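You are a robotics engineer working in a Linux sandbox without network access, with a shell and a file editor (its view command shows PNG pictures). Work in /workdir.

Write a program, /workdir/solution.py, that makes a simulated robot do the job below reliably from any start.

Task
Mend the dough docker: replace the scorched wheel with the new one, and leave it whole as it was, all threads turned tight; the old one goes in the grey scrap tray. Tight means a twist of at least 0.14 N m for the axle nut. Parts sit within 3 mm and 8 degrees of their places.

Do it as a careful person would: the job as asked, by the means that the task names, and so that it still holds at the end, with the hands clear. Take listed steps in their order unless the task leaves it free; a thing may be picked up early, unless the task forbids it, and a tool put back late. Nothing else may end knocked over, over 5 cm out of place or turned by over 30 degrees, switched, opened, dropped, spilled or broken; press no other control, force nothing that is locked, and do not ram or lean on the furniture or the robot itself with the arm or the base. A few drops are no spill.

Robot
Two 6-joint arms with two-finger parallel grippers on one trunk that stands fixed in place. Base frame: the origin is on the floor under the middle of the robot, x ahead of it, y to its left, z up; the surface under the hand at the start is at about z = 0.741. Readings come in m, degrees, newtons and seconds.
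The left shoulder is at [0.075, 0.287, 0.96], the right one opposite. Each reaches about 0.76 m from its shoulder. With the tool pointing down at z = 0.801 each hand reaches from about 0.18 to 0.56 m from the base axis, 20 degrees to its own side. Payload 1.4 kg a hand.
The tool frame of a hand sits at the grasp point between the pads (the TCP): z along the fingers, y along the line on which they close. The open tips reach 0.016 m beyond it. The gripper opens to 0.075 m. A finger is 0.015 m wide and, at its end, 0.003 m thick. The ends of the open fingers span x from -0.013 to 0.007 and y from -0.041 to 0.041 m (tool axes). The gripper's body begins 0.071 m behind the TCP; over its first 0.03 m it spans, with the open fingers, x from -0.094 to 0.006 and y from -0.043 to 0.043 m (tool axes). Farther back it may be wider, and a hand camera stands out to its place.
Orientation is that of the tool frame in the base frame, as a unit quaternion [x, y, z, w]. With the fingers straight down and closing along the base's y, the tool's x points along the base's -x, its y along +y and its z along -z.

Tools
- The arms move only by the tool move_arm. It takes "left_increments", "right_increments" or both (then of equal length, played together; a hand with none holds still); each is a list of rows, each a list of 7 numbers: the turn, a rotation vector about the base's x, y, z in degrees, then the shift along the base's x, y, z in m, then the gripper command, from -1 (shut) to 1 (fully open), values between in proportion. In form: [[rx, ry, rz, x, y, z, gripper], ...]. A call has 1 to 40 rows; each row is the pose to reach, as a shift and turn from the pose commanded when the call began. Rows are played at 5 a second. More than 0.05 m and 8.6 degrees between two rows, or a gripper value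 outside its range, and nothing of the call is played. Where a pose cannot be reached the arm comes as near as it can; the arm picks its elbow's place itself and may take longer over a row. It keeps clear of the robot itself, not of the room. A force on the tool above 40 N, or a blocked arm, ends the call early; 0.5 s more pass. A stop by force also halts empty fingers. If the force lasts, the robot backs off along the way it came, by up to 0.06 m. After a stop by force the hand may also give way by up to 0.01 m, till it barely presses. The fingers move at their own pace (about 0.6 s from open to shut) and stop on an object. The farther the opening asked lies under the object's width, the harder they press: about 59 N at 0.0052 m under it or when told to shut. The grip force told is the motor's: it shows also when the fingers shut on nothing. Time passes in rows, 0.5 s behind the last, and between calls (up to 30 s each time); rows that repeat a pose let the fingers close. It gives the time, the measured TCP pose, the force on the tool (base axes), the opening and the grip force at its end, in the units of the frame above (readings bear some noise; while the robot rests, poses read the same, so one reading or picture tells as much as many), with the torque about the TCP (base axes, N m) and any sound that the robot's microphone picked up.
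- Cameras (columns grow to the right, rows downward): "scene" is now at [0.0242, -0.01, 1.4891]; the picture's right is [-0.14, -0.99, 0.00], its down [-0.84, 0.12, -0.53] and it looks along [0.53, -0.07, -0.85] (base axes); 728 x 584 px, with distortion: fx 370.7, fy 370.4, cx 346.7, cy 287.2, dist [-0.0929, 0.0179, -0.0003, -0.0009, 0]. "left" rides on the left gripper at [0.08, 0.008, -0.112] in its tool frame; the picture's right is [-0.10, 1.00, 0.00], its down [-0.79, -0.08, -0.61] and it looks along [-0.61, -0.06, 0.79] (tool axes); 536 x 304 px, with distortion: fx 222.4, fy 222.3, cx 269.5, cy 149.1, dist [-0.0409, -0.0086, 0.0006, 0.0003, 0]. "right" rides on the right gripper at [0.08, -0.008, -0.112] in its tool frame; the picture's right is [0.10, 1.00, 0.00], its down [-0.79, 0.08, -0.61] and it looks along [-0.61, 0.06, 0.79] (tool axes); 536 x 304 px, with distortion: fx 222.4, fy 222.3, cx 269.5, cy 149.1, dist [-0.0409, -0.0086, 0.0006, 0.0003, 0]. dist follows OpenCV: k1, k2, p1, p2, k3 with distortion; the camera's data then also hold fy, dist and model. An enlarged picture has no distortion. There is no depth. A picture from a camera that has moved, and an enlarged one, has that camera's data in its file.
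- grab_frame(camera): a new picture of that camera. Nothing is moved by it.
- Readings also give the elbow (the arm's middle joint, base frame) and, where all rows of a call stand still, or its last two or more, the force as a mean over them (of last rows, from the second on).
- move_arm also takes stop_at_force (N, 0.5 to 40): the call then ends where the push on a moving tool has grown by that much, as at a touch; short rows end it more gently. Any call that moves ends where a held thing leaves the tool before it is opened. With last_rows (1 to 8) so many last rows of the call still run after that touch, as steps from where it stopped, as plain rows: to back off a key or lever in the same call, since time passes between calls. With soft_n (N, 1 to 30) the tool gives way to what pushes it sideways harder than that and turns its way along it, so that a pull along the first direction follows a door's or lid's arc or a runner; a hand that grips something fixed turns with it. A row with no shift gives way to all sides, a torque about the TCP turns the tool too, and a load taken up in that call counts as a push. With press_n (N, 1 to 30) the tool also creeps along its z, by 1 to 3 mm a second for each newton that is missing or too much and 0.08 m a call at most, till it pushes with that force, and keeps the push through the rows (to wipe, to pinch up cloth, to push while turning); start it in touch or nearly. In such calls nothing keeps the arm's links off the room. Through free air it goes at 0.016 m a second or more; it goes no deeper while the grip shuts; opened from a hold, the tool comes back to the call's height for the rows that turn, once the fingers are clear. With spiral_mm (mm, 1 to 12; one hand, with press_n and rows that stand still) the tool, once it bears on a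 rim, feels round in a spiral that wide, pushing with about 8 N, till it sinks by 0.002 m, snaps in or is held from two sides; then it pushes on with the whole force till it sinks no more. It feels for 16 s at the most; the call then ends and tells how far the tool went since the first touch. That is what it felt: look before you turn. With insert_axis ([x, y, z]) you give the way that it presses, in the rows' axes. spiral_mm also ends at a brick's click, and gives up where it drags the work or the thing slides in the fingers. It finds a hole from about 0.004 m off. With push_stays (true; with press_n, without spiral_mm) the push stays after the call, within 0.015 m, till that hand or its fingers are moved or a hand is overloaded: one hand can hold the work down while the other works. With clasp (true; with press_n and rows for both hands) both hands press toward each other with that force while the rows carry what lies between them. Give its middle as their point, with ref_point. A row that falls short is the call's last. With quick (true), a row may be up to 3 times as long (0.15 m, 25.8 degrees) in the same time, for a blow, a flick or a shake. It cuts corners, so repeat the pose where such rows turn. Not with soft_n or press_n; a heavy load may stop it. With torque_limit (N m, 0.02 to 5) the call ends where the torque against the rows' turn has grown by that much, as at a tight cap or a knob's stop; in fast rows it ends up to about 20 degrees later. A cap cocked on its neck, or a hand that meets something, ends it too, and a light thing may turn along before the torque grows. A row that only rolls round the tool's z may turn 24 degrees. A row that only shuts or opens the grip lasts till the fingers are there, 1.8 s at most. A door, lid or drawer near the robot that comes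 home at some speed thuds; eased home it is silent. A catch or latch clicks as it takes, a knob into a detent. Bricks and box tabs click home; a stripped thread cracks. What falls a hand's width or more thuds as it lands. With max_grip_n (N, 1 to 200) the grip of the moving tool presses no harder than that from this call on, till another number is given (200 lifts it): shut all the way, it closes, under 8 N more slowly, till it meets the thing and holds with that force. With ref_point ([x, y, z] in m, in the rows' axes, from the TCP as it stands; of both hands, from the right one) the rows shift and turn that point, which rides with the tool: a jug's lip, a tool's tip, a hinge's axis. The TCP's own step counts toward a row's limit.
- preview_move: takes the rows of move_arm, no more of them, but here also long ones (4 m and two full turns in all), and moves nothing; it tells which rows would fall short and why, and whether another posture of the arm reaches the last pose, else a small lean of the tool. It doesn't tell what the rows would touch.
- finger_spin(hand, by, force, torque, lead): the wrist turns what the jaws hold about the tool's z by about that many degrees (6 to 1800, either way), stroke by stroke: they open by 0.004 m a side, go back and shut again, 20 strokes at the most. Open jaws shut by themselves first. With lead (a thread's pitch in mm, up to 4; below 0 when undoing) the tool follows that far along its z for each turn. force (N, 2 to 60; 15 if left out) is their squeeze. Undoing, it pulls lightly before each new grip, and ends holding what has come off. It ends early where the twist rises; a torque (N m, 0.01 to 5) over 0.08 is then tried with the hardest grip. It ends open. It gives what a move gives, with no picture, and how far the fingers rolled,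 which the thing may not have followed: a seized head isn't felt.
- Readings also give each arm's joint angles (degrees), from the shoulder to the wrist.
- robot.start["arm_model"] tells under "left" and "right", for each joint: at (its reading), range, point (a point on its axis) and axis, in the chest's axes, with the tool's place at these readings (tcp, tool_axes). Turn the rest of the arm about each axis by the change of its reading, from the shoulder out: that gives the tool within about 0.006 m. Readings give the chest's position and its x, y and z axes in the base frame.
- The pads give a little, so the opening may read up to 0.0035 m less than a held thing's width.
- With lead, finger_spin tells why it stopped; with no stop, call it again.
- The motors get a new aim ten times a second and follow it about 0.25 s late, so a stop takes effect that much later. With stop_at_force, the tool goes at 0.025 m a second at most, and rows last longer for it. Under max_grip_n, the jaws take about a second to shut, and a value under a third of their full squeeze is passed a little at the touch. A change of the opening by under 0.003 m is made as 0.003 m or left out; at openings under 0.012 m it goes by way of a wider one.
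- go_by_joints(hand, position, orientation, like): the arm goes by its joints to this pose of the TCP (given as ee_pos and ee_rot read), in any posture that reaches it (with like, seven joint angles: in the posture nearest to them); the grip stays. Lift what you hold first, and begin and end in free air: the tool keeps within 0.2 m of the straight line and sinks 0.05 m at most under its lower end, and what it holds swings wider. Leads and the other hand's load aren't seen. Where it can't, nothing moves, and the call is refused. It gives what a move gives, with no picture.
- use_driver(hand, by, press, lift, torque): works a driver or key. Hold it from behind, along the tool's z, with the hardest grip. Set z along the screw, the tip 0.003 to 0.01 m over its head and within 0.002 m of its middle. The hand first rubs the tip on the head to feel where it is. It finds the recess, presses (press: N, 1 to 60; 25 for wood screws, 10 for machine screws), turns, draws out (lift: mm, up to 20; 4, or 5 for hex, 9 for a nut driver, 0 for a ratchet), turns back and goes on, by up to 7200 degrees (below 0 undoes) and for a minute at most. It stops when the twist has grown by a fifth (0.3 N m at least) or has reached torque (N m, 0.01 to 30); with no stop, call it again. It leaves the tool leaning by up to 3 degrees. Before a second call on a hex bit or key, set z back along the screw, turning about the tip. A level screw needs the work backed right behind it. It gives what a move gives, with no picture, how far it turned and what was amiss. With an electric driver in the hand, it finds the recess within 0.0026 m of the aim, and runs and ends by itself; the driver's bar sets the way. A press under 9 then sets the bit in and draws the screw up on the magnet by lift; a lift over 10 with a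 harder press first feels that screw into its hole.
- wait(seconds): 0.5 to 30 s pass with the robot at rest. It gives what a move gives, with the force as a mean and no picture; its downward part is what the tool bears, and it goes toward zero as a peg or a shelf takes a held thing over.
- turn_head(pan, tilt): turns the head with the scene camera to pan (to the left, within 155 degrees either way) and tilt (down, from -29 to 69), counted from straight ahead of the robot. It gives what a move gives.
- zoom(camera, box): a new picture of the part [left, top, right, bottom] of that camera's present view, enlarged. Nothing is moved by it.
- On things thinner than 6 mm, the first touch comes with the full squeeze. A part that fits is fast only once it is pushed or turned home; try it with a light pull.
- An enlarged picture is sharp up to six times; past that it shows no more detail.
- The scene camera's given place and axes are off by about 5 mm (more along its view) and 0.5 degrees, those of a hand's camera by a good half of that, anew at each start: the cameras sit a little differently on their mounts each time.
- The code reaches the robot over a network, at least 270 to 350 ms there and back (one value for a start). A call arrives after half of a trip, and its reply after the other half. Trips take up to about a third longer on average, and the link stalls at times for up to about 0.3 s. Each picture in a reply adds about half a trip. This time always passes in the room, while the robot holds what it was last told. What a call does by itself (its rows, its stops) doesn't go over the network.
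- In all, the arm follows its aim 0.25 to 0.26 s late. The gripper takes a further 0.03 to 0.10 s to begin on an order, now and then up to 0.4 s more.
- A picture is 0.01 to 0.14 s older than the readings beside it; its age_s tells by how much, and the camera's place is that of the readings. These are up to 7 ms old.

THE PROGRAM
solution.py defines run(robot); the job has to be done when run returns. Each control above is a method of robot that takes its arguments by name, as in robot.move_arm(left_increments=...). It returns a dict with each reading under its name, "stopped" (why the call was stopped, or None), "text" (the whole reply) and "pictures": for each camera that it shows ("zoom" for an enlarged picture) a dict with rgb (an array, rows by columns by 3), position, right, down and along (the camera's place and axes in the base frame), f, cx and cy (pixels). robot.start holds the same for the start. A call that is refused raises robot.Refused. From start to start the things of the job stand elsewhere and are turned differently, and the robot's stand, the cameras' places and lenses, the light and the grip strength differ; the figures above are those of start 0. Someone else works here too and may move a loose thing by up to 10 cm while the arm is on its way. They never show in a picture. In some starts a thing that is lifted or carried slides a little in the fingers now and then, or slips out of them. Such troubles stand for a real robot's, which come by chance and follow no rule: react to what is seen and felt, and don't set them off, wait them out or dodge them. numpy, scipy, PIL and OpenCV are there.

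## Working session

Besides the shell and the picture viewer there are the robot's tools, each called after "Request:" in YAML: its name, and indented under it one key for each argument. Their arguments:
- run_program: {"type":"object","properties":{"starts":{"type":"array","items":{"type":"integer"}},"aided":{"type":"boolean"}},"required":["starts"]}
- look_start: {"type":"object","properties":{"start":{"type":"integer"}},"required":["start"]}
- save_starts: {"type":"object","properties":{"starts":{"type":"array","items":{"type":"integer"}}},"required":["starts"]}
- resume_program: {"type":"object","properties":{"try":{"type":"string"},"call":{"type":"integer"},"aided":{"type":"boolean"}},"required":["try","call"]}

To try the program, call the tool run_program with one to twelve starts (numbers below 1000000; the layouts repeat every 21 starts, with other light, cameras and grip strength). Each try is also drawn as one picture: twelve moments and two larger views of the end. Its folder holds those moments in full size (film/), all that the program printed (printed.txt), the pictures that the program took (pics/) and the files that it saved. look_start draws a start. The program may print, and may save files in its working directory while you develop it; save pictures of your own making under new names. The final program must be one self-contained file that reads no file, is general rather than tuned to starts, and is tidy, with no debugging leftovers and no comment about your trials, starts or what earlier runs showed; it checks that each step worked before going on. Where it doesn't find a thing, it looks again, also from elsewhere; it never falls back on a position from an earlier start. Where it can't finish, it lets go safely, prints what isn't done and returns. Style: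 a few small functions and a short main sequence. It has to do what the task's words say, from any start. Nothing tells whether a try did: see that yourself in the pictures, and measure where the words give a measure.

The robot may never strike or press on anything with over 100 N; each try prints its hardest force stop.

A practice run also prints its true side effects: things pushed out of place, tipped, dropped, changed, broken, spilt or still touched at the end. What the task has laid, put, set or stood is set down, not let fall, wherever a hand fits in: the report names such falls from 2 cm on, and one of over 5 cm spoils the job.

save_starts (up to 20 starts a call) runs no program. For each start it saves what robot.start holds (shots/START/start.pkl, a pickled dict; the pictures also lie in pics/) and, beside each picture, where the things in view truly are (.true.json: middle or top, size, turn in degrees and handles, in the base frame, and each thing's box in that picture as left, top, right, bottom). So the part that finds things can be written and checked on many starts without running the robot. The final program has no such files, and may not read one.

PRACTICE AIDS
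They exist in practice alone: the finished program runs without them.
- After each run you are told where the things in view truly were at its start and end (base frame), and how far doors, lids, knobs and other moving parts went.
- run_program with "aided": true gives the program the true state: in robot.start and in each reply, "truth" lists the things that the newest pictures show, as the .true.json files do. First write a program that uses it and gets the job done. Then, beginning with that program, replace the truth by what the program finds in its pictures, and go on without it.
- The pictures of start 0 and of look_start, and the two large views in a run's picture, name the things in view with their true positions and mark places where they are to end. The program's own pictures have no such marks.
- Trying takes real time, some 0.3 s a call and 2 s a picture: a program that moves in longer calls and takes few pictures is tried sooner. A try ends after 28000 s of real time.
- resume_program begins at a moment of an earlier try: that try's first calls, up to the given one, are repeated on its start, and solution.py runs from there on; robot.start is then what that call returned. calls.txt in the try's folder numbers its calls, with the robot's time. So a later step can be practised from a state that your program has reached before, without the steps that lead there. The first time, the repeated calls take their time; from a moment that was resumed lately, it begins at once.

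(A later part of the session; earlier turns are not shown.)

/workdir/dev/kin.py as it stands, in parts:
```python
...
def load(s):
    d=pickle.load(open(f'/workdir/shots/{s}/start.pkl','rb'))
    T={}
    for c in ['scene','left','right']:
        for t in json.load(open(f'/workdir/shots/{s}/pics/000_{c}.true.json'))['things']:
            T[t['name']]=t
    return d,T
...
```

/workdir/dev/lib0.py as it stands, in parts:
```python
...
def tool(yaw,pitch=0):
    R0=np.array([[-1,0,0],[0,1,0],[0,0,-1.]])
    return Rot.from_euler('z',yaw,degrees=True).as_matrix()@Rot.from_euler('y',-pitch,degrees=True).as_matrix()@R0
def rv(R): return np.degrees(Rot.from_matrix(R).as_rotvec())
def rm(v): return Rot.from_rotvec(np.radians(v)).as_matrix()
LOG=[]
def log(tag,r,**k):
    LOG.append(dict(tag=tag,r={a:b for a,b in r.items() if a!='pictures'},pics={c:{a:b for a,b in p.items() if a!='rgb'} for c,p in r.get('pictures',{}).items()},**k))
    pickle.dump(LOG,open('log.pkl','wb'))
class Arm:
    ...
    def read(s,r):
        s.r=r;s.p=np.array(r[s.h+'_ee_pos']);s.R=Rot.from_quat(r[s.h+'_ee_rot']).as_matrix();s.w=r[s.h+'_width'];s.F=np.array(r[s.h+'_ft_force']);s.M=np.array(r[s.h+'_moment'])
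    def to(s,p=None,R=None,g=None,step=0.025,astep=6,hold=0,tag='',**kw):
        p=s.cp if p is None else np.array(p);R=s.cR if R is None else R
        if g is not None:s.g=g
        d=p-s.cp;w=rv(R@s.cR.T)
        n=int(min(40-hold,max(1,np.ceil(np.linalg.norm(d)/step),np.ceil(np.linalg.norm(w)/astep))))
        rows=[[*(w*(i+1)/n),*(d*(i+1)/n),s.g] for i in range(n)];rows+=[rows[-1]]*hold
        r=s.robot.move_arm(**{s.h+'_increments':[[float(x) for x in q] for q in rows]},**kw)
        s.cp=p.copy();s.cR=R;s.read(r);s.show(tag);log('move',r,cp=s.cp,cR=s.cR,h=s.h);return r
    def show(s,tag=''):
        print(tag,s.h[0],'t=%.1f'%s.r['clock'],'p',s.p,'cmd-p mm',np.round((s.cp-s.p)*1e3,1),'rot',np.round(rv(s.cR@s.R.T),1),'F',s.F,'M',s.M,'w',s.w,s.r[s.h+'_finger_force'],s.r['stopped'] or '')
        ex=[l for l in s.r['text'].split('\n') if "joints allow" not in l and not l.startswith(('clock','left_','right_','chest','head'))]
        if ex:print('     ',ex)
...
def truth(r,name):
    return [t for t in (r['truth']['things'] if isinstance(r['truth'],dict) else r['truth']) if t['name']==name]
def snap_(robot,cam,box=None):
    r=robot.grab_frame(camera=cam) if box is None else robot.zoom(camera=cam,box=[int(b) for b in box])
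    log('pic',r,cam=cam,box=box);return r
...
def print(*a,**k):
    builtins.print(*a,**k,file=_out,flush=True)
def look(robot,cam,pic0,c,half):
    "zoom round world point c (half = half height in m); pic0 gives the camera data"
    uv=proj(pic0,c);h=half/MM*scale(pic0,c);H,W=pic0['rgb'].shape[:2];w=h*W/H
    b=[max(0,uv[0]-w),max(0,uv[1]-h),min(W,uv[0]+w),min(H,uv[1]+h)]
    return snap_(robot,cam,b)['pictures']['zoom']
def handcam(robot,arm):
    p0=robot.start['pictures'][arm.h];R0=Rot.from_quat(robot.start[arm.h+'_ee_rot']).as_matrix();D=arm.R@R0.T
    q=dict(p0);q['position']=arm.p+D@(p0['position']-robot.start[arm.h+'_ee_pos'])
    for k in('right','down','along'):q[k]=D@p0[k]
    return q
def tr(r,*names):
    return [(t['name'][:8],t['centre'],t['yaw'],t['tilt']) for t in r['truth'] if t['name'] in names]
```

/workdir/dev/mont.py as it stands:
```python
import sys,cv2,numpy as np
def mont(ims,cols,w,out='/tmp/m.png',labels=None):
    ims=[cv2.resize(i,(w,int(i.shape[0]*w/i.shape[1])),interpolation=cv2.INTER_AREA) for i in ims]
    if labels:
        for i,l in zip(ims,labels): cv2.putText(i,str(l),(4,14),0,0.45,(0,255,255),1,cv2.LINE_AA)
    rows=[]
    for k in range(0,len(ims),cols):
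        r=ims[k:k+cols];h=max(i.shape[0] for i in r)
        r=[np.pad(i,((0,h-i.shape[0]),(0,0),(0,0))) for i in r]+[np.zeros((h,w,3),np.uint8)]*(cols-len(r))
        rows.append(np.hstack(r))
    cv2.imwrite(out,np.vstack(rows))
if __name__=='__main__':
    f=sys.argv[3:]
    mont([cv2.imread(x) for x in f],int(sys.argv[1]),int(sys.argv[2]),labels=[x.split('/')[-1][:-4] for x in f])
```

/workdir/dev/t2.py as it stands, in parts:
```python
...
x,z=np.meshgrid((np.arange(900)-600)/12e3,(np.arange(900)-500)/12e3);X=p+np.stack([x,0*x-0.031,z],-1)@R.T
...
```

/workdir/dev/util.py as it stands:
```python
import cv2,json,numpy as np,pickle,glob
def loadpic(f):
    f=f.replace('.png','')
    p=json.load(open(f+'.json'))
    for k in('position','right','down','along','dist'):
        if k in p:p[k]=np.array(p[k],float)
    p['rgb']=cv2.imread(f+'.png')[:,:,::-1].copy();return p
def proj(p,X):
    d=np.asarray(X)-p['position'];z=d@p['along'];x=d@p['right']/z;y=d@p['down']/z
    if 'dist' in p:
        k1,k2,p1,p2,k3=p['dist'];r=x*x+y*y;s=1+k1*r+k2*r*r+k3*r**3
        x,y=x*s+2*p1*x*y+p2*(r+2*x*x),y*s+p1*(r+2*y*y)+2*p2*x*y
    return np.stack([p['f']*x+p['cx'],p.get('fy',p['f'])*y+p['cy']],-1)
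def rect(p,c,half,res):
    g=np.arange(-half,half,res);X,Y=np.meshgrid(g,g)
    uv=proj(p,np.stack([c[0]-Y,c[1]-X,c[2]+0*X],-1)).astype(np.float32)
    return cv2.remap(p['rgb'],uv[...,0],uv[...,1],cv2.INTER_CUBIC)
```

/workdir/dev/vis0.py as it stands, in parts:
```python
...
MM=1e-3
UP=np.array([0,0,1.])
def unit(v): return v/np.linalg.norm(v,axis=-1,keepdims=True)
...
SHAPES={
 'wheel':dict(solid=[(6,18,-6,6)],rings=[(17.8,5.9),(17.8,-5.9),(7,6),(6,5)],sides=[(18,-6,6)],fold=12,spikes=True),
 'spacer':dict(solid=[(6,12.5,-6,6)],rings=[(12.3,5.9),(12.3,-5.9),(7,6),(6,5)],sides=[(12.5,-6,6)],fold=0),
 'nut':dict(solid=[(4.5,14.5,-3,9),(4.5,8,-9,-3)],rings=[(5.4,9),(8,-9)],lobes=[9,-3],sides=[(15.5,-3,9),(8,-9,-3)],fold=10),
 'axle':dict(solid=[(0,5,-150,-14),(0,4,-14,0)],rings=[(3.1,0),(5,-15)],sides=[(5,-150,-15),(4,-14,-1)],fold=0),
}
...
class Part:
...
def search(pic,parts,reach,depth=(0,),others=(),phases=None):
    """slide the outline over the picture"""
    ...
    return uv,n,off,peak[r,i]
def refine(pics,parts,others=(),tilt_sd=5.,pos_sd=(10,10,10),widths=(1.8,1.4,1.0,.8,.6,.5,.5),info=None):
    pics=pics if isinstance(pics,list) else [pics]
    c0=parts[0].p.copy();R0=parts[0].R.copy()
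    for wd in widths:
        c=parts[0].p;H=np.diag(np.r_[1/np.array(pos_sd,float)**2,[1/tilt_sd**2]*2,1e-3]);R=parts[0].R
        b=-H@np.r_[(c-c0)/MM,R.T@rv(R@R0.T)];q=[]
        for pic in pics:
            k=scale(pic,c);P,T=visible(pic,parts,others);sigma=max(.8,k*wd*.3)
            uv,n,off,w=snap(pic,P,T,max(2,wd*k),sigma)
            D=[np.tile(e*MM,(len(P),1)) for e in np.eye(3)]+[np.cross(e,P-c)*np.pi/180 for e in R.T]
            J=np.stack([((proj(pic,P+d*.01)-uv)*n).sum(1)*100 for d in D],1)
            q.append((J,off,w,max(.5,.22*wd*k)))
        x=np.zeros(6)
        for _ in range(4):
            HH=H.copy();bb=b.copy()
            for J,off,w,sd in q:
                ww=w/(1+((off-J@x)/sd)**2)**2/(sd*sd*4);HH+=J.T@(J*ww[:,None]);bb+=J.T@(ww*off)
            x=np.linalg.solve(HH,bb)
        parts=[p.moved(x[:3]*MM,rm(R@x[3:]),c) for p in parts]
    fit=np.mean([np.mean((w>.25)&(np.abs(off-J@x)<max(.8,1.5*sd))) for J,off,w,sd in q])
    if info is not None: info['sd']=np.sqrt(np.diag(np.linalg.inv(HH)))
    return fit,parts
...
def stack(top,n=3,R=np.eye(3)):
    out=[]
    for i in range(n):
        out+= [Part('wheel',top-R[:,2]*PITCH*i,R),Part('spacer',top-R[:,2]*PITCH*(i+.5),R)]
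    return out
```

View /tmp/m.png

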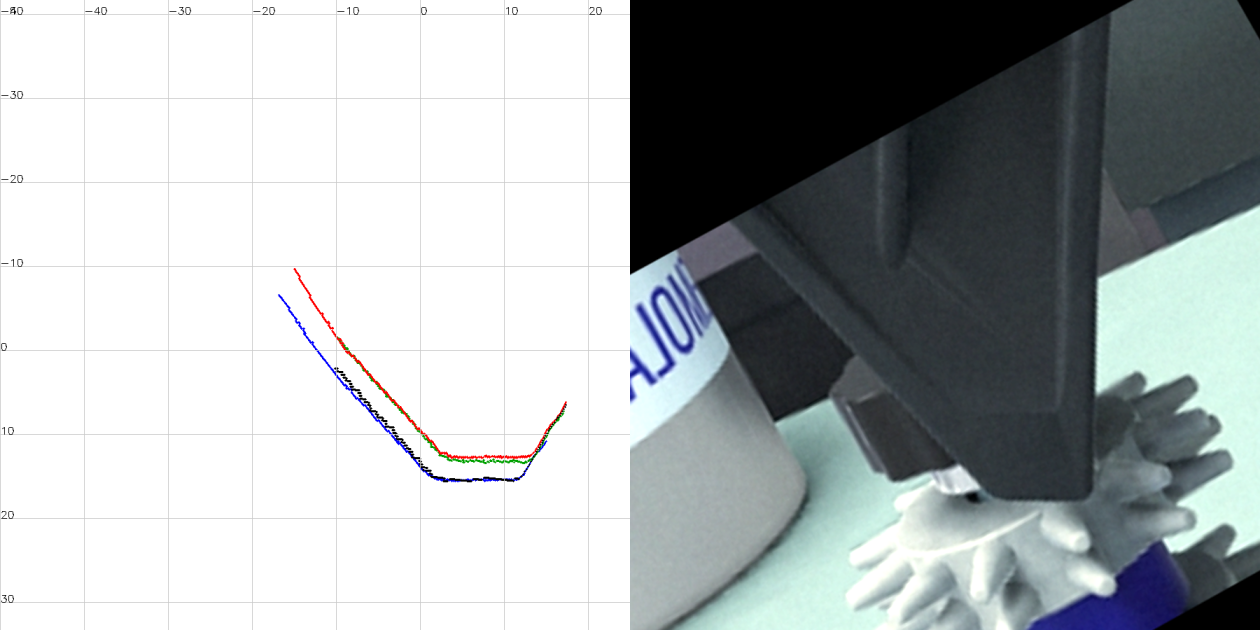

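```bash
cd /workdir/dev; cat >> t2.py <<'E'
print('----')
def segd(c,a,b):
    t=np.clip(((c-a)@(b-a))/((b-a)@(b-a)),0,1);return np.linalg.norm(c-a-t[:,None]*(b-a),axis=1)
def poly(x):
    xb,xc,zc,xd,t0,t1,x1,yi,zk,t2,x2=x
    return np.array([[xd,0,-10],[xc,0,zc],[xb,0,16],[6,yi,16],[6,t0,16],[x1,t1,zk],[x2,t2,-20]])
def res(x):
    out=[]
    for sg,w,e,ray,c in D:
        V=poly(x[3:])*[1,sg,1]+[0,sg*w*500,0]+x[:3]-e*1e3
        ax=unit(ray.mean(0));u=unit(np.cross(ax,[1,0,0]));v=np.cross(ax,u)
        pr=lambda X:np.c_[X@u,X@v]/(X@ax)[:,None]*150
        m=c[:,1]<c[:,1].min()+130
        cc=pr(ray[m][::3]);Q=pr(V)
        out.append(np.min([segd(cc,Q[i],Q[i+1]) for i in range(len(Q)-1)],0))
    return np.r_[np.concatenate(out),0.1*(x[9]-6),0.1*(x[13]-0)]
s=least_squares(res,[6,1,-2,-5,-16,3,-24,3,5,6,0,-3,15,0],loss='soft_l1',f_scale=.1)
print(s.x,np.sqrt(np.mean(s.fun**2)));print(poly(s.x[3:]))
E
python3 t2.py | sed -n '/----/,$p'
```

```text
----
[  6.35   1.06  -0.69  -5.61 -16.9    3.78 -24.     2.67   7.57   5.7   -0.1  -10.78  13.73   3.14] 0.2528777532532545
[[-24.     0.   -10.  ]
 [-16.9    0.     3.78]
 [ -5.61   0.    16.  ]
 [  6.    -0.1   16.  ]
 [  6.     2.67  16.  ]
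 [  5.7    7.57 -10.78]
 [  3.14  13.73 -20.  ]]
```

```bash
cd /workdir/dev; cat >> vis0.py <<'E'
FINGER=np.array([[-21,0,-4],[-16.9,0,3.8],[-5.6,0,16],[6,0,16],[6,2.7,16],[5.7,7.3,-9]])
class Fingers(Part):
    def __init__(s,gap,p,R): s.kind='fingers';s.gap=gap;s.p=np.array(p,float);s.R=R
    def moved(s,d=0,dR=np.eye(3),about=None):
        q=Part.moved(s,d,dR,about);return Fingers(s.gap,q.p,q.R)
    def inside(s,X):
        x,y,z=np.moveaxis((X-s.p)@s.R/MM,-1,0);y=np.abs(y)-s.gap/MM/2
        return (y>.3)&(y<2.4+.18*(16-z)+.5*np.maximum(-10-z,0))&(z<15.7)&(x<5.7)&(x>-5.3-np.minimum(.92*(16-z),4.6+.55*(16-z)))
    def outline(s,eye):
        P=[];T=[]
        for sg in(-1,1):
            V=(FINGER+[0,s.gap/MM/2,0])*[1,sg,1]
            for a,b in zip(V,V[1:]):
                n=int(np.linalg.norm(b-a)/.6);P.append(a+(np.arange(n)[:,None]+.5)/n*(b-a));T.append(np.tile(b-a,(n,1)))
        s.G=np.array(['f']*sum(map(len,P)))
        return s.p+np.vstack(P)*MM@s.R.T,unit(np.vstack(T))@s.R.T
SHAPES['fingers']=dict(fold=0)
E
sed -i 's/def refine(pics,parts,others=(),tilt_sd=5.,/def refine(pics,parts,others=(),tilt_sd=5.,spin_sd=30.,/; s/\[1\/tilt_sd\*\*2\]\*2,1e-3\]/[1\/tilt_sd**2]*2,1\/spin_sd**2]/' vis0.py
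cat > t3.py <<'E'
from vis0 import *
import pickle
from util import loadpic
np.set_printoptions(precision=2,suppress=True,linewidth=200)
out=[]
for s in range(20):
    d=pickle.load(open(f'../shots/{s}/start.pkl','rb'));row=[]
    for h in('left','right'):
        pic=d['pictures'][h];R=Rot.from_quat(d[h+'_ee_rot']).as_matrix();p=np.array(d[h+'_ee_pos'])
        sc,f=search(pic,[Fingers(d[h+'_width'],p,R)],0.012,np.arange(-8,9,2)*MM)
        fit,f=refine(pic,f,tilt_sd=.01,spin_sd=.01)
        o=R.T@(f[0].p-p)*1e3;out.append([*o,sc]);row+=['%.2f %.2f'%(sc,fit),o,R.T@(pic['position']-p)*1e3,pic['f']]
    print(s,*row)
out=np.array(out);print(np.median(out,0),out[out[:,3]>.4].mean(0),out[out[:,3]>.4].std(0))
E
python3 t3.py
```

```text
0 0.92 0.94 [-2.35  0.15 -0.07] [  79.31    8.2  -111.85] 222.4 0.89 0.88 [ 0.8  -0.99 -6.7 ] [  80.24   -8.87 -113.28] 222.4
1 0.97 0.98 [ 6.44  0.95 -1.36] [  80.84    8.52 -110.28] 222.4 0.94 0.98 [ 3.29  1.65 -3.88] [  80.21   -9.24 -113.24] 222.4
2 0.95 0.99 [ 4.83 -3.39 -4.  ] [  79.2     8.18 -111.42] 222.4 0.74 0.75 [ 2.74 -3.74 -9.76] [  80.15   -9.   -113.25] 222.4
3 0.93 0.93 [ 1.66  2.54 -4.34] [  79.72    8.24 -111.2 ] 222.4 0.89 0.92 [ -0.2   -1.45 -10.98] [  80.06   -8.8  -113.16] 222.4
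4 0.94 0.88 [-3.04 -2.51 -0.46] [  79.34    8.19 -111.68] 222.4 0.85 0.90 [-4.02  1.21  6.07] [  78.25   -9.01 -110.81] 222.4
5 0.91 0.89 [-5.16  0.72  2.32] [  79.56    8.21 -111.49] 222.4 0.91 0.90 [ 1.76 -2.73 -4.98] [  80.08   -9.3  -113.53] 222.4
6 0.90 0.93 [ 3.51  0.76 -5.25] [  79.54    8.09 -111.67] 222.4 0.94 0.96 [-3.18  1.66 -4.33] [  79.94   -9.06 -113.34] 222.4
7 0.95 0.96 [-2.09  1.61  0.53] [  79.13    8.65 -111.84] 222.4 0.97 1.00 [ 2.39  0.16 -4.43] [  80.17   -8.91 -113.31] 222.4
8 0.94 0.99 [2.16 0.86 2.08] [  80.31    8.39 -110.98] 222.4 0.92 0.96 [ 2.73 -2.47 -7.58] [  80.2   -9.2 -113.3] 222.4
9 0.86 0.92 [ 0.08  1.82 -7.28] [  79.08    7.97 -111.71] 222.4 0.87 0.95 [ 0.53 -6.58 -5.48] [  80.12   -9.1  -113.21] 222.4
10 0.94 0.92 [ 5.45 -1.78 -4.38] [  79.18    8.11 -111.73] 222.4 0.95 0.92 [ 3.88 -4.81 -9.68] [  80.1    -8.79 -113.27] 222.4
11 0.94 0.95 [-3.12  1.39  3.13] [  79.26    8.15 -111.6 ] 222.4 0.96 0.86 [ 0.84  0.06 -7.27] [  80.2    -8.81 -113.33] 222.4
12 0.97 0.86 [ 2.58  0.34 -3.02] [  79.24    7.91 -111.57] 222.4 0.87 0.91 [ 2.05 -3.7  -3.37] [  80.24   -8.89 -113.05] 222.4
13 0.96 0.97 [-3.63 -2.32 -4.07] [  79.33    7.89 -111.47] 222.4 0.83 0.90 [-0.04 -2.36 -4.52] [  80.04   -8.89 -113.35] 222.4
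14 0.94 0.94 [ 0.28  3.45 -5.61] [  79.52    8.05 -111.67] 222.4 0.85 0.80 [-3.63 -2.36 -7.11] [  80.12   -8.81 -112.96] 222.4
15 0.92 0.91 [-1.36  1.22 -2.36] [  79.2     8.09 -111.87] 222.4 0.86 0.90 [ 2.33 -4.05 -4.31] [  80.25   -9.08 -113.42] 222.4
16 0.90 0.93 [ 1.05  2.04 -1.56] [  79.11    8.15 -111.92] 222.4 0.88 0.92 [-0.47  0.26 -5.48] [  80.25   -8.68 -113.07] 222.4
17 0.95 0.98 [ 4.08 -0.3  -2.33] [  79.33    8.46 -111.41] 222.4 0.96 0.85 [-2.3   2.23 -3.95] [  80.15   -8.98 -113.37] 222.4
18 0.95 0.92 [-1.99 -1.91 -0.25] [  79.14    8.07 -111.88] 222.4 0.90 0.93 [ 0.98  3.95 -4.56] [  79.95   -9.1  -113.45] 222.4
19 0.93 0.97 [-1.55 -0.1  -6.2 ] [  79.23    7.82 -111.56] 222.4 0.94 0.95 [ 1.73  2.16 -2.95] [  80.23   -9.21 -113.29] 222.4
[ 0.82  0.16 -4.32  0.93] [ 0.5  -0.41 -3.74  0.91] [2.81 2.39 3.5  0.05]
```

```bash
cd /workdir/dev; cat > e3c.py <<'E'
def upto(a): return Rot.align_vectors([a],[UP])[0].as_matrix()
def gpt(h,v,pitch=30):
    "tool coords of a point h outward and v above the finger's lowest corner"
    c,s=np.cos(np.radians(pitch)),np.sin(np.radians(pitch))
    return np.array([6-h*c-v*s,0,16+h*s-v*c])*MM
class Ctx: pass
def setup(robot):
    C=Ctx();C.robot=robot
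    L=C.L=Arm(robot,'left');Rr=C.R=Arm(robot,'right')
    n=C.n=np.array(truth(robot.start,'axle nut')[0]['centre']);C.yaw=truth(robot.start,'docker frame')[0]['yaw']
    C.az=np.degrees(np.arctan2(n[1]-.3,n[0]-.06))
    Rr.to([0.25,-0.25,0.96],tool(40,30));Rr.to([0.40,-0.12,0.95],tool(52,45))
    L.to([0.33,0.28,0.9],tool(0,0),g=1)
    pic=snap_(robot,'left',[180,80,360,182])['pictures']['zoom']
    sc,f=search(pic,[Fingers(L.w,L.p,L.R)],0.012,np.arange(-10,11,2)*MM);fit,f=refine(pic,f,tilt_sd=.01,spin_sd=.01)
    C.off=L.R.T@(f[0].p-L.p);print('mount',sc,fit,C.off)
    return C
def see(C,c,half):
    L=C.L;cam=handcam(C.robot,L);cam['position']=cam['position']-L.R@C.off
    pic=look(C.robot,'left',cam,c,half);pic['position']=pic['position']-L.R@C.off;LOG[-1].update(off=L.R@C.off,p=L.p,R=L.R,w=L.w);return pic
def side(C,dz=0,half=.035): return look(C.robot,'right',handcam(C.robot,C.R),C.n+[0,0,-.012+dz],half)
def arc(C,h0,h1,g,dz=0,step=8,**kw):
    L=C.L;n=int(np.ceil(abs(h1-h0)/step));rows=[]
    for h in np.linspace(h0,h1,n+1)[1:]:
        p,R=C.pose(h,dz);rows.append([*rv(R@L.cR.T),*(p-L.cp),g])
    r=C.robot.move_arm(left_increments=np.array(rows).tolist(),**kw);L.cp,L.cR=p,R;L.g=g;L.read(r);L.show('arc %d'%h1);log('arc',r,cp=p,cR=R);print('     ',tr(r,'axle nut','docker frame'));return r
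def find_nut(C):
    L=C.L;n=C.n;R=tool(C.az,30)
    L.to(n-R[:,2]*0.09,R,g=.5);L.to(n-R[:,2]*0.04)
    top=n-[0,0,0.0178];Rw=rm([0,0,C.yaw])
    pic=see(C,top-[0,0,.01],0.04)
    s,parts=search(pic,stack(top,3,Rw)+[Part('nut',n,Rw)],0.02,(-.01,0,.01),phases=[0])
    fit,parts=refine(pic,parts);C.nut=parts[-1];C.parts=parts;print(s,fit,C.nut.p,C.nut.R[:,2])
    a=C.nut.R[:,2];T=upto(a);G=gpt(3,8);K=C.nut.p+a*.003
    def pose(h,dz=0):
        R=T@tool(C.az+h,30);return K+a*dz-R@G,R
    C.pose=pose
def nutheight(C):
    pic=see(C,C.nut.p-[0,0,.006],.028);F=[Fingers(C.L.w,C.L.p,C.L.R)]
    s,w=search(pic,C.parts[:2],.008,(-.004,0,.004),others=F+[C.nut]);fw,w=refine(pic,w,F+[C.nut],tilt_sd=1)
    s,nn=search(pic,[C.nut],.008,(-.004,0,.004),others=F);fn,nn=refine(pic,nn,F,tilt_sd=1)
    print('   nut-wheel',(nn[0].p-w[0].p)@w[0].R*1e3,'fits',round(fw,2),round(fn,2),'nut in tool',(nn[0].p-C.L.p)@C.L.R*1e3,'tilt',np.degrees(np.arccos(nn[0].R[:,2]@w[0].R[:,2])))
    C.nut=nn[0]
E
cat > e3.py <<'E'
def run(robot):
    C=setup(robot);L=C.L;find_nut(C)
    L.to(*C.pose(0));arc(C,0,-45,.3);nutheight(C);side(C)
    for i in range(34):
        dz=i*0.0003
        L.to(g=-1,tag='grip %d'%i,max_grip_n=20)
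        r=arc(C,-45,45,-1,dz)
        L.to(g=0.3,tag='open');r=arc(C,45,-45,0.3,dz)
        if i%4==3:nutheight(C);side(C)
        if tr(r,'axle nut')[0][1][2]<0.9:break
E
cat vis0.py lib0.py e3c.py e3.py > ../solution.py
```

```text
(no output)
```

Request:
run_program:
  starts: [1]
  aided: true

```text
start 1: the program ran to its end; ended at 360 s after 163 calls; force stops 0; side effects: none; picture: runs/006_start1/film.png
truly, at the start (base frame, m): spiked wheel middle [0.504, 0.026, 0.769], turned -103.0 degrees; spiked wheel middle [0.504, 0.026, 0.792], turned -103.0 degrees; spiked wheel middle [0.504, 0.026, 0.816], turned -103.0 degrees; new wheel middle [0.402, 0.107, 0.749], turned -163.0 degrees; spiked wheel middle [0.504, 0.026, 0.864], turned -103.0 degrees; spiked wheel middle [0.504, 0.026, 0.888], turned -103.0 degrees; axle nut middle [0.504, 0.026, 0.906], turned -103.0 degrees; scorched wheel middle [0.504, 0.026, 0.84], turned -103.0 degrees; grey scrap tray top [0.538, -0.324, 0.747], turned -119.0 degrees; docker frame middle [0.484, -0.063, 0.833], turned -103.0 degrees
truly, at the end (base frame, m): spiked wheel middle [0.504, 0.026, 0.769], turned -103.0 degrees; spiked wheel middle [0.504, 0.026, 0.792], turned -103.0 degrees; spiked wheel middle [0.504, 0.026, 0.816], turned -103.0 degrees; spacer middle [0.504, 0.026, 0.828], turned -103.0 degrees; new wheel middle [0.402, 0.107, 0.749], turned -163.0 degrees; spacer middle [0.504, 0.026, 0.852], turned -103.0 degrees; spiked wheel middle [0.504, 0.026, 0.864], turned -103.0 degrees; spacer middle [0.504, 0.026, 0.876], turned -107.0 degrees; spiked wheel middle [0.504, 0.026, 0.888], turned -105.0 degrees; axle nut middle [0.504, 0.027, 0.913], turned 57.0 degrees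; scorched wheel middle [0.504, 0.026, 0.84], turned -103.0 degrees; grey scrap tray top [0.538, -0.324, 0.747], turned -119.0 degrees; docker frame middle [0.484, -0.062, 0.833], turned -103.0 degrees; docker leaflet middle [0.784, -0.046, 0.875], turned -97.0 degrees; scrap tray middle [0.538, -0.324, 0.758], turned -119.0 degrees
```

```bash
cd /workdir/runs/006_start1; grep -E "mount|nut-wheel" out.txt | cut -c1-170; grep -A1 "arc 45" out.txt | grep -v "^--" | paste - - | sed 's/axle nut/N/; s/docker f/F/; s/  */ /g' | cut -c1-215; cd pics; python3 /workdir/dev/mont.py 4 400 $(ls *zoom.png | tail -n 16)
```

```text
mount 0.966938316822052 0.9433962264150944 [ 0.0064  0.0018 -0.0005]
   nut-wheel [ 1.6256  0.5394 16.6026] fits 0.57 0.7 nut in tool [ 2.6568 -1.2188 16.3992] tilt 0.6391993387828843
   nut-wheel [ 1.6411  0.3531 17.8577] fits 0.6 0.75 nut in tool [ 2.8067 -1.5275 16.3015] tilt 0.6751501495385013
   nut-wheel [ 1.8035 -0.2227 19.1587] fits 0.5 0.72 nut in tool [ 2.877  -1.4244 16.8742] tilt 0.5338624745343188
   nut-wheel [ 1.5889  0.3355 20.4712] fits 0.62 0.76 nut in tool [ 2.9717 -1.0198 16.5334] tilt 0.5634769458092262
   nut-wheel [ 1.6697  0.4053 21.6091] fits 0.56 0.75 nut in tool [ 2.7438 -3.0218 17.2295] tilt 0.5558551823264711
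   nut-wheel [ 1.134  -0.3947 23.1564] fits 0.59 0.74 nut in tool [ 2.5956 -1.6066 17.045 ] tilt 0.5324830987581352
   nut-wheel [ 1.5047  0.3505 24.1562] fits 0.58 0.72 nut in tool [ 4.7579 -1.1924 16.514 ] tilt 0.40339160679585423
   nut-wheel [ 1.0039 -0.4352 24.3125] fits 0.58 0.71 nut in tool [ 4.7432 -1.6018 16.8383] tilt 0.5890379575323694
   nut-wheel [ 0.1829  0.266  25.2269] fits 0.48 0.74 nut in tool [ 4.2571 -0.7377 18.7616] tilt 1.032776359773286
arc 45 l t=22.8 p [0.5007 0.0191 0.9251] cmd-p mm [-0.2 -0.8 -2.4] rot [0.3 0.2 0.4] F [-5.3 6. 1. ] M [ 0.03 -0.05 -0.04] w 0.031 19.6 	 [('N', [0.504, 0.026, 0.906], -13.0, 0), ('F', [0.484, -0.063, 0.833], -103.0
arc 45 l t=32.5 p [0.5013 0.0183 0.9254] cmd-p mm [-0.8 0. -2.4] rot [0.3 0.1 0.3] F [-4.9 3.6 0.4] M [ 0.06 -0.09 -0.08] w 0.031 19.2 	 [('N', [0.505, 0.026, 0.906], 76.0, 1), ('F', [0.484, -0.063, 0.833], -103.0, 
arc 45 l t=42.3 p [0.5004 0.0176 0.9248] cmd-p mm [ 0. 0.7 -1.5] rot [0.1 0.3 0.6] F [-5.3 3.3 0.7] M [ 0.01 -0.04 -0.08] w 0.031 19.1 	 [('N', [0.504, 0.026, 0.907], 166.0, 0), ('F', [0.484, -0.062, 0.833], -103.0,
arc 45 l t=52.1 p [0.5008 0.0192 0.9258] cmd-p mm [-0.4 -0.9 -2.2] rot [0.3 0.3 0.6] F [-3.8 1.7 -0.5] M [-0.02 -0.04 0. ] w 0.031 19.7 	 [('N', [0.504, 0.026, 0.907], -105.0, 0), ('F', [0.484, -0.062, 0.833], -103.
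arc 45 l t=63.3 p [0.502 0.0196 0.9256] cmd-p mm [-1.6 -1.3 -1.7] rot [0.2 0.3 0.4] F [-4.4 4.7 0. ] M [ 0.03 -0.11 -0.06] w 0.031 18.8 	 [('N', [0.505, 0.026, 0.907], -16.0, 1), ('F', [0.484, -0.062, 0.833], -103.0
arc 45 l t=72.9 p [0.5005 0.0178 0.9254] cmd-p mm [-0.1 0.5 -1.2] rot [0.4 0.2 0.6] F [-1. 1. 0.2] M [ 0.09 -0.06 -0.05] w 0.0312 19.1 	 [('N', [0.505, 0.026, 0.908], 74.0, 1), ('F', [0.484, -0.062, 0.833], -103.0, 
arc 45 l t=82.7 p [0.5006 0.0182 0.9273] cmd-p mm [-0.2 0.1 -2.8] rot [0. 0.4 0.5] F [-4.7 5.7 -0.4] M [-0.02 -0.07 -0.05] w 0.0312 19.2 	 [('N', [0.504, 0.026, 0.908], 163.0, 0), ('F', [0.484, -0.062, 0.833], -103.
arc 45 l t=92.5 p [0.5012 0.0193 0.9276] cmd-p mm [-0.8 -1. -2.8] rot [0.1 0.3 0.5] F [-3.9 3.4 0.1] M [ 0.1 -0.07 -0.06] w 0.0312 18.1 	 [('N', [0.504, 0.026, 0.908], -108.0, 0), ('F', [0.484, -0.062, 0.833], -103.
arc 45 l t=103.5 p [0.502 0.02 0.9289] cmd-p mm [-1.6 -1.7 -3.8] rot [0.2 0.3 0.6] F [ 2.3 -0.7 1. ] M [ 0.08 0. -0.07] w 0.0312 19.8 	 [('N', [0.505, 0.026, 0.908], -18.0, 0), ('F', [0.484, -0.062, 0.833], -103.0, 
arc 45 l t=113.2 p [0.5002 0.0184 0.9276] cmd-p mm [ 0.2 -0.1 -2.2] rot [0.1 0.5 0.5] F [-4.8 3.3 0.6] M [ 0. -0.06 -0.03] w 0.0312 19.1 	 [('N', [0.504, 0.026, 0.909], 71.0, 0), ('F', [0.484, -0.062, 0.833], -103.0
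arc 45 l t=122.8 p [0.5011 0.0182 0.925 ] cmd-p mm [-0.7 0.1 0.7] rot [0.3 0.1 0.3] F [-4.1 3.6 0.9] M [-0.1 -0.12 -0.09] w 0.0312 19.5 	 [('N', [0.504, 0.026, 0.909], 161.0, 0), ('F', [0.484, -0.062, 0.833], -103.0
arc 45 l t=132.5 p [0.5011 0.0189 0.9281] cmd-p mm [-0.8 -0.6 -2.1] rot [0.2 0.3 0.2] F [-5.3 3.6 -0.3] M [ 0.12 -0.1 -0.12] w 0.031 19.4 	 [('N', [0.504, 0.026, 0.909], -109.0, 0), ('F', [0.484, -0.062, 0.833], -10
arc 45 l t=143.9 p [0.5013 0.0183 0.9296] cmd-p mm [-1. 0. -3.3] rot [-0. 0.2 0.3] F [-2.8 3.3 0.2] M [ 0.02 -0.05 -0.08] w 0.031 19.8 	 [('N', [0.505, 0.026, 0.91], -20.0, 0), ('F', [0.484, -0.062, 0.833], -103.0, 
arc 45 l t=153.6 p [0.5014 0.0192 0.93 ] cmd-p mm [-1.1 -0.8 -3.4] rot [0.1 0.3 0.5] F [-4.2 3.4 1.2] M [ 0.06 -0.07 -0.09] w 0.031 19.6 	 [('N', [0.505, 0.026, 0.91], 69.0, 0), ('F', [0.484, -0.062, 0.833], -103.0,
arc 45 l t=163.2 p [0.5006 0.0182 0.9302] cmd-p mm [-0.3 0.2 -3.3] rot [0.2 0.6 0.2] F [-4.2 3.5 -0.4] M [ 0.07 -0.1 -0.08] w 0.031 19.3 	 [('N', [0.505, 0.026, 0.91], 159.0, 0), ('F', [0.484, -0.062, 0.833], -103.0
arc 45 l t=172.9 p [0.5009 0.0183 0.9298] cmd-p mm [-0.6 0.1 -2.6] rot [0.4 0.3 0.4] F [ 3.1 -2.1 0.9] M [ 0.14 -0.01 -0.05] w 0.031 19.0 	 [('N', [0.505, 0.026, 0.911], -112.0, 0), ('F', [0.484, -0.062, 0.833], -10
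arc 45 l t=183.9 p [0.5012 0.0191 0.9279] cmd-p mm [-0.9 -0.7 -0.4] rot [0.2 0.2 0.3] F [-4.3 3.4 0.2] M [ 0.05 -0.07 -0.08] w 0.031 19.1 	 [('N', [0.504, 0.026, 0.911], -22.0, 0), ('F', [0.484, -0.062, 0.833], -103
arc 45 l t=193.7 p [0.5006 0.0185 0.9291] cmd-p mm [-0.3 -0.1 -1.3] rot [0.1 0.2 0.4] F [-3.2 2.7 -0.4] M [ 0.08 -0.14 -0.06] w 0.031 19.3 	 [('N', [0.504, 0.026, 0.911], 68.0, 0), ('F', [0.484, -0.062, 0.833], -103
arc 45 l t=204.1 p [0.5021 0.0198 0.9304] cmd-p mm [-1.8 -1.4 -2.3] rot [0.1 0.3 0.5] F [-4.3 4.7 -0.1] M [-0.05 -0.11 -0.03] w 0.031 19.0 	 [('N', [0.504, 0.026, 0.912], 157.0, 0), ('F', [0.484, -0.062, 0.833], -10
arc 45 l t=213.8 p [0.5007 0.0178 0.9304] cmd-p mm [-0.4 0.6 -2. ] rot [0.2 0.2 0.8] F [ 3.7 -2.9 2. ] M [ 0.08 0.08 -0.08] w 0.031 19.4 	 [('N', [0.504, 0.026, 0.912], -114.0, 0), ('F', [0.484, -0.062, 0.833], -103
arc 45 l t=224.7 p [0.5007 0.0196 0.9303] cmd-p mm [-0.4 -1.2 -1.6] rot [0.2 0.1 0.3] F [-5.9 4. -0.5] M [ 0.03 -0.11 -0.06] w 0.031 19.2 	 [('N', [0.504, 0.026, 0.912], -25.0, 0), ('F', [0.484, -0.062, 0.833], -103
arc 45 l t=234.3 p [0.5021 0.0198 0.93 ] cmd-p mm [-1.9 -1.4 -1. ] rot [0.2 0.2 0.3] F [-3.1 2.4 -0.5] M [ 0.05 0.04 -0.08] w 0.0308 19.7 	 [('N', [0.504, 0.026, 0.912], 65.0, 0), ('F', [0.484, -0.062, 0.833], -103.
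arc 45 l t=243.9 p [0.5002 0.0181 0.9307] cmd-p mm [ 0. 0.3 -1.4] rot [0.2 0.3 0.3] F [-4.3 3.9 0.4] M [-0.02 -0.06 -0.09] w 0.0308 19.1 	 [('N', [0.504, 0.026, 0.913], 154.0, 0), ('F', [0.484, -0.062, 0.833], -103.
arc 45 l t=253.5 p [0.5017 0.0203 0.935 ] cmd-p mm [-1.5 -1.9 -5.4] rot [0.5 0.6 0.5] F [ 2.2 -1.4 2.9] M [ 0.12 -0.07 -0.07] w 0.0306 18.5 	 [('N', [0.504, 0.026, 0.913], -117.0, 0), ('F', [0.484, -0.062, 0.833], -
arc 45 l t=264.7 p [0.5003 0.0187 0.9323] cmd-p mm [-0.1 -0.3 -2.4] rot [0.5 0.5 0.3] F [-2.1 2.5 0.1] M [-0.04 0. -0.05] w 0.0308 19.9 	 [('N', [0.504, 0.027, 0.913], -28.0, 1), ('F', [0.484, -0.062, 0.833], -103.0
arc 45 l t=274.6 p [0.5009 0.0191 0.9332] cmd-p mm [-0.7 -0.7 -3. ] rot [0.3 0.2 0.2] F [-3.7 2.7 -0.1] M [-0.03 -0.03 -0.04] w 0.0306 19.5 	 [('N', [0.504, 0.027, 0.913], 60.0, 1), ('F', [0.484, -0.062, 0.833], -10
arc 45 l t=284.2 p [0.5012 0.0186 0.9318] cmd-p mm [-1. -0.2 -1.3] rot [ 0.2 -0. 0. ] F [-4.9 4.3 0.2] M [-0.04 -0.03 -0.08] w 0.0306 19.4 	 [('N', [0.504, 0.027, 0.913], 151.0, 0), ('F', [0.484, -0.062, 0.833], -10
arc 45 l t=294.1 p [0.5003 0.0192 0.9323] cmd-p mm [-0.1 -0.8 -1.5] rot [0.5 0.1 0.1] F [-4.3 4.8 0.3] M [-0.02 -0.03 -0.03] w 0.0306 20.2 	 [('N', [0.504, 0.027, 0.913], -122.0, 1), ('F', [0.484, -0.062, 0.833], -1
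arc 45 l t=305.2 p [0.5013 0.0183 0.9336] cmd-p mm [-1.1 0.1 -2.5] rot [0.5 0.2 0.4] F [ 2.8 -2.6 0.9] M [-0.02 0.08 -0.04] w 0.0306 20.1 	 [('N', [0.504, 0.026, 0.913], -34.0, 1), ('F', [0.484, -0.062, 0.833], -103
arc 45 l t=314.9 p [0.5007 0.0183 0.9334] cmd-p mm [-0.5 0.1 -2. ] rot [0.5 0.1 0.3] F [-4.5 4.2 0.3] M [-0.04 0. -0.04] w 0.0302 19.1 	 [('N', [0.504, 0.027, 0.913], 56.0, 1), ('F', [0.484, -0.062, 0.833], -103.0, 
arc 45 l t=324.8 p [0.501 0.0184 0.9343] cmd-p mm [-0.8 0. -2.6] rot [0.3 0.3 0.3] F [-5.2 4.8 0.1] M [-0.07 0. -0.01] w 0.0302 19.3 	 [('N', [0.504, 0.026, 0.913], 146.0, 0), ('F', [0.484, -0.062, 0.833], -103.0, 0
arc 45 l t=334.5 p [0.5006 0.0181 0.9338] cmd-p mm [-0.5 0.3 -1.8] rot [0.6 0.1 0.3] F [ 2.6 -1.2 1.4] M [-0.02 0.05 -0.06] w 0.0302 20.3 	 [('N', [0.504, 0.026, 0.913], -124.0, 0), ('F', [0.484, -0.062, 0.833], -10
arc 45 l t=345.6 p [0.5002 0.0184 0.9356] cmd-p mm [-0.1 0. -3.3] rot [0.3 0.3 0.3] F [-2.7 1.8 0.6] M [-0.05 0.04 -0.07] w 0.0302 20.1 	 [('N', [0.504, 0.026, 0.913], -34.0, 0), ('F', [0.484, -0.062, 0.833], -103.0
arc 45 l t=355.8 p [0.5005 0.0185 0.9332] cmd-p mm [-0.4 -0.1 -0.6] rot [0.3 0.1 0.3] F [-3.1 3.1 0.8] M [-0.04 -0.05 -0.05] w 0.0306 20.5 	 [('N', [0.504, 0.027, 0.913], 57.0, 0), ('F', [0.484, -0.062, 0.833], -103
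```

View /tmp/m.png

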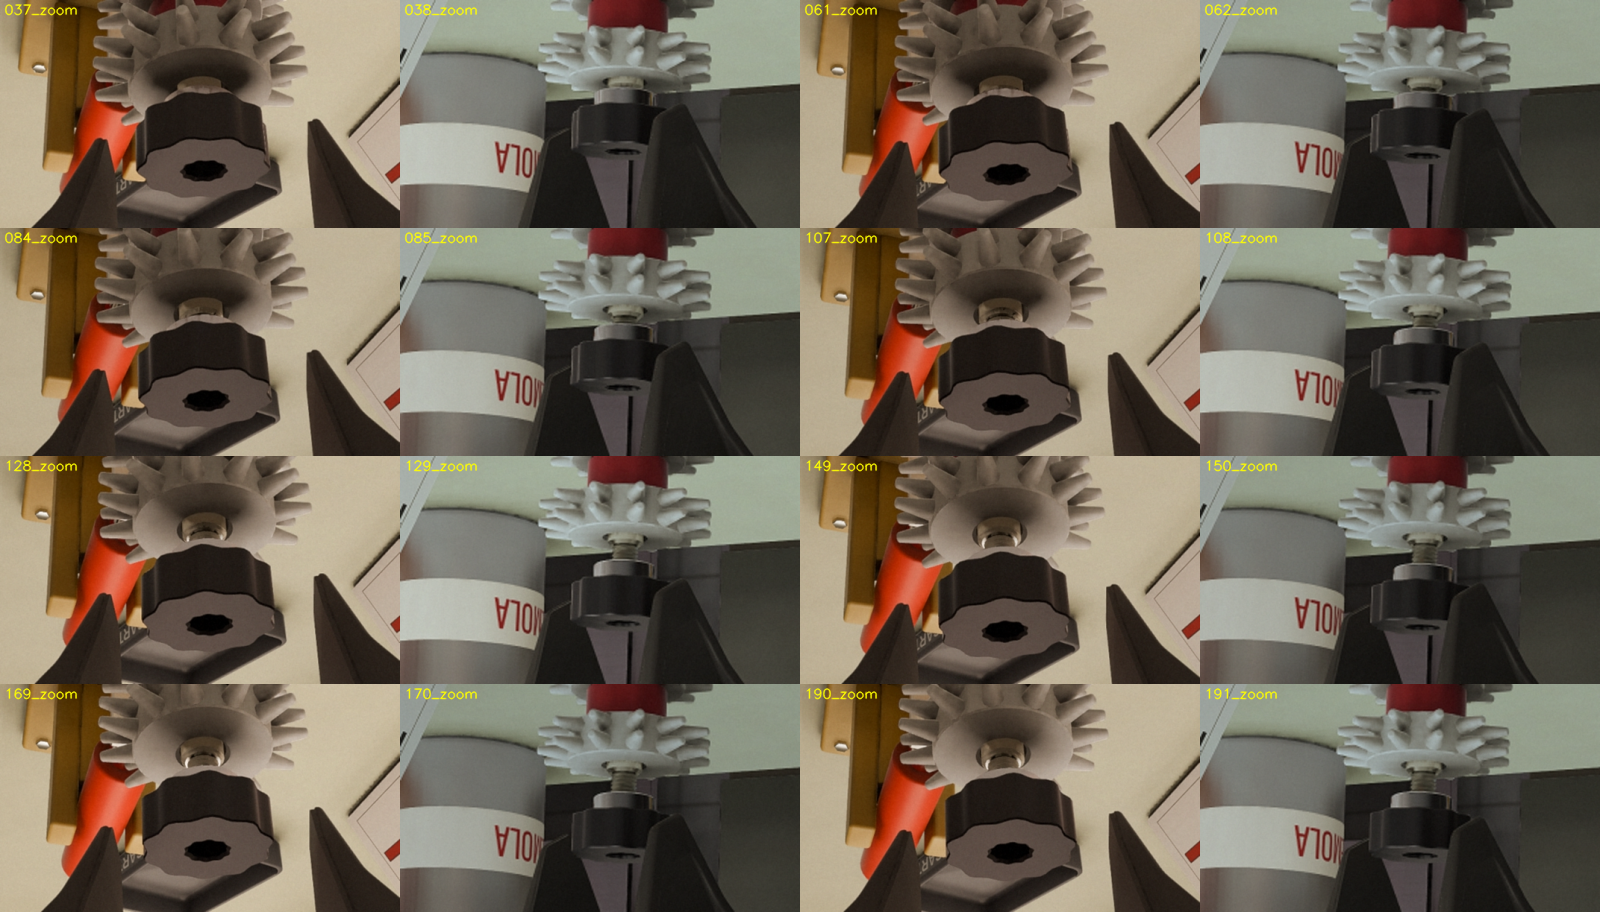

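```bash
cd /workdir/dev; tail -3 ../runs/006_start1/calls.txt; python3 - <<'E'
import pickle,numpy as np
d=pickle.load(open('../shots/1/start.pkl','rb'))
L=pickle.load(open('../runs/006_start1/log.pkl','rb'))
last=[l for l in L if l['tag']=='arc'][-1]
st={k:v for k,v in d.items() if k.endswith(('ee_pos','ee_rot'))}
st['pictures']={h:{k:(v.tolist() if hasattr(v,'tolist') else v) for k,v in d['pictures'][h].items() if k!='rgb'} for h in('left','right')}
open('res1.py','w').write(f'''
ST={st!r}
CP={last['cp'].tolist()};CR={last['cR'].tolist()}
def resume(robot):
    import os;print('files',os.path.exists('/workdir/runs/006_start1/log.pkl'),os.getcwd())
    C=Ctx();C.robot=robot;C.L=Arm(robot,'left');C.R=Arm(robot,'right');C.L.cp=np.array(CP);C.L.cR=np.array(CR)
    for p in ST['pictures'].values():
        for k in p:
            if isinstance(p[k],list):p[k]=np.array(p[k])
        p['rgb']=np.zeros((304,536,3))
    robot.start.update(ST)
    C.off=np.array([0.0064,0.0018,-0.0005]);C.n=np.array([0.504,0.026,0.906]);C.yaw=-103;C.az=np.degrees(np.arctan2(C.n[1]-.3,C.n[0]-.06))
    return C
''')
E
cat > e4.py <<'E'
NAMES=('axle nut','docker frame','spiked wheel','spacer','scorched wheel')
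def moved(r): return [(t['name'][:8],t['centre'],t['yaw'],t['tilt']) for t in r['truth'] if t['name'] in NAMES and (t['centre'][2]>.835 or t['name']=='docker frame' or abs(t['centre'][0]-.504)>.02)]
def run(robot):
    C=resume(robot);L=C.L
    R=tool(C.az,30);L.to(C.n+[0,0,.04],L.cR,g=.9);L.to(C.n-R[:,2]*.045,R)
    top=C.n-[0,0,0.0178];Rw=rm([0,0,C.yaw]);pic=see(C,top-[0,0,.005],0.04)
    s,parts=search(pic,stack(top,3,Rw),0.02,(-.01,0,.01),phases=[0]);fit,parts=refine(pic,parts);print(s,fit,parts[0].p)
    a=parts[0].R[:,2];T=upto(a);top=parts[0].p
    def pose(c,h,G):
        R=T@tool(h,30);return c-R@G,R
    spots=[[.30,.20],[.34,.28],[.42,.22],[.42,.34],[.30,.36],[.30,.10]]
    items=[('nut',.0283,8,0,.3),('wheel',0,7,-28,.8),('spacer',-.0119,5,-28,.0),('wheel',-.0238,7,-43,.8),('spacer',-.0357,5,-28,.0),('wheel',-.0476,7,-35,.8)]
    for (kind,dz,v,h,g),spot in zip(items,spots):
        print('==',kind);G=gpt(4,v);h=h or C.az;c=top+a*dz
        L.to(*pose(top+a*.055,h,G),g=g);see(C,top+a*(dz+.01),.04);side(C,-.015,.05)
        L.to(*pose(c-a*.002,h,G),step=.01);see(C,c,.022)
        r=L.to(g=-1,max_grip_n=20,tag='grip');print(moved(r));see(C,c,.022);side(C,dz-.01)
        r=L.to(*pose(top+a*.055,h,G),step=.006,tag='lift');print(moved(r));see(C,top+a*.035,.035);see(C,top+a*.055,.02);side(C,0.015,.04)
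        hh=np.degrees(np.arctan2(spot[1]-.3,spot[0]-.06));z=.743+(.012 if kind=='nut' else .006)
        L.to(*pose(np.r_[spot,.93],hh,G));L.to(*pose(np.r_[spot,z+.02],hh,G))
        for k in(.012,.006,0,-.006,-.012):r=L.to(*pose(np.r_[spot,z+k],hh,G),tag='down',step=.005)
        print(moved(r));see(C,np.r_[spot,z],.025)
        L.to(g=g,tag='open');r=L.to(L.cp+[0,0,.04]);print(moved(r));see(C,np.r_[spot,z],.025);L.to(L.cp+[0,0,.15])
    L.to(*pose(top+a*.055,C.az,G));see(C,top-a*.01,.05);see(C,top+a*.01,.02);side(C,-.02,.05);side(C,0,.018)
    L.to([.25,.45,1.0],tool(40,10));snap_(robot,'scene',[130,200,400,420]);snap_(robot,'scene',[255,220,345,300])
E
cat vis0.py lib0.py e3c.py res1.py e4.py > ../solution.py
```

```text
161 355.8 s move_arm
162 357.0 s move_arm
163 360.2 s move_arm
```

Request:
resume_program:
  try: "runs/006_start1"
  call: 163
  aided: true

```text
start 1: the program ran to its end; ended at 576 s after 155 calls; force stops 0; side effects: dk frame tipped; dk frame was pushed out of place; picture: runs/007_start1/film.png
truly, at the start (base frame, m): spiked wheel middle [0.504, 0.026, 0.769], turned -103.0 degrees; spiked wheel middle [0.504, 0.026, 0.792], turned -103.0 degrees; spiked wheel middle [0.504, 0.026, 0.816], turned -103.0 degrees; new wheel middle [0.402, 0.107, 0.749], turned -163.0 degrees; spiked wheel middle [0.504, 0.026, 0.864], turned -103.0 degrees; spiked wheel middle [0.504, 0.026, 0.888], turned -103.0 degrees; axle nut middle [0.504, 0.026, 0.906], turned -103.0 degrees; scorched wheel middle [0.504, 0.026, 0.84], turned -103.0 degrees; grey scrap tray top [0.538, -0.324, 0.747], turned -119.0 degrees; docker frame middle [0.484, -0.063, 0.833], turned -103.0 degrees
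truly, at the end (base frame, m): spiked wheel middle [0.174, 0.306, 0.767], turned -64.0 degrees; spacer middle [0.185, 0.311, 0.768], turned -64.0 degrees; spiked wheel middle [0.196, 0.316, 0.768], turned -64.0 degrees; spacer middle [0.207, 0.321, 0.768], turned -65.0 degrees; spiked wheel middle [0.218, 0.327, 0.77], turned -64.0 degrees; spacer middle [0.229, 0.332, 0.769], turned -65.0 degrees; new wheel middle [0.402, 0.107, 0.749], turned -163.0 degrees; spacer middle [0.252, 0.342, 0.769], turned -65.0 degrees; spiked wheel middle [0.263, 0.347, 0.77], turned -65.0 degrees; spacer middle [0.275, 0.353, 0.77], turned -67.0 degrees; spiked wheel middle [0.288, 0.359, 0.77], turned -67.0 degrees; axle nut middle [0.256, 0.199, 0.752], turned 63.0 degrees; scorched wheel middle [0.241, 0.336, 0.77], turned -65.0 degrees; grey scrap tray top [0.538, -0.324, 0.747], turned -119.0 degrees; scrap tray middle [0.538, -0.324, 0.758], turned -119.0 degrees; docker frame middle [0.27, 0.251, 0.763], turned -65.0 degrees
```

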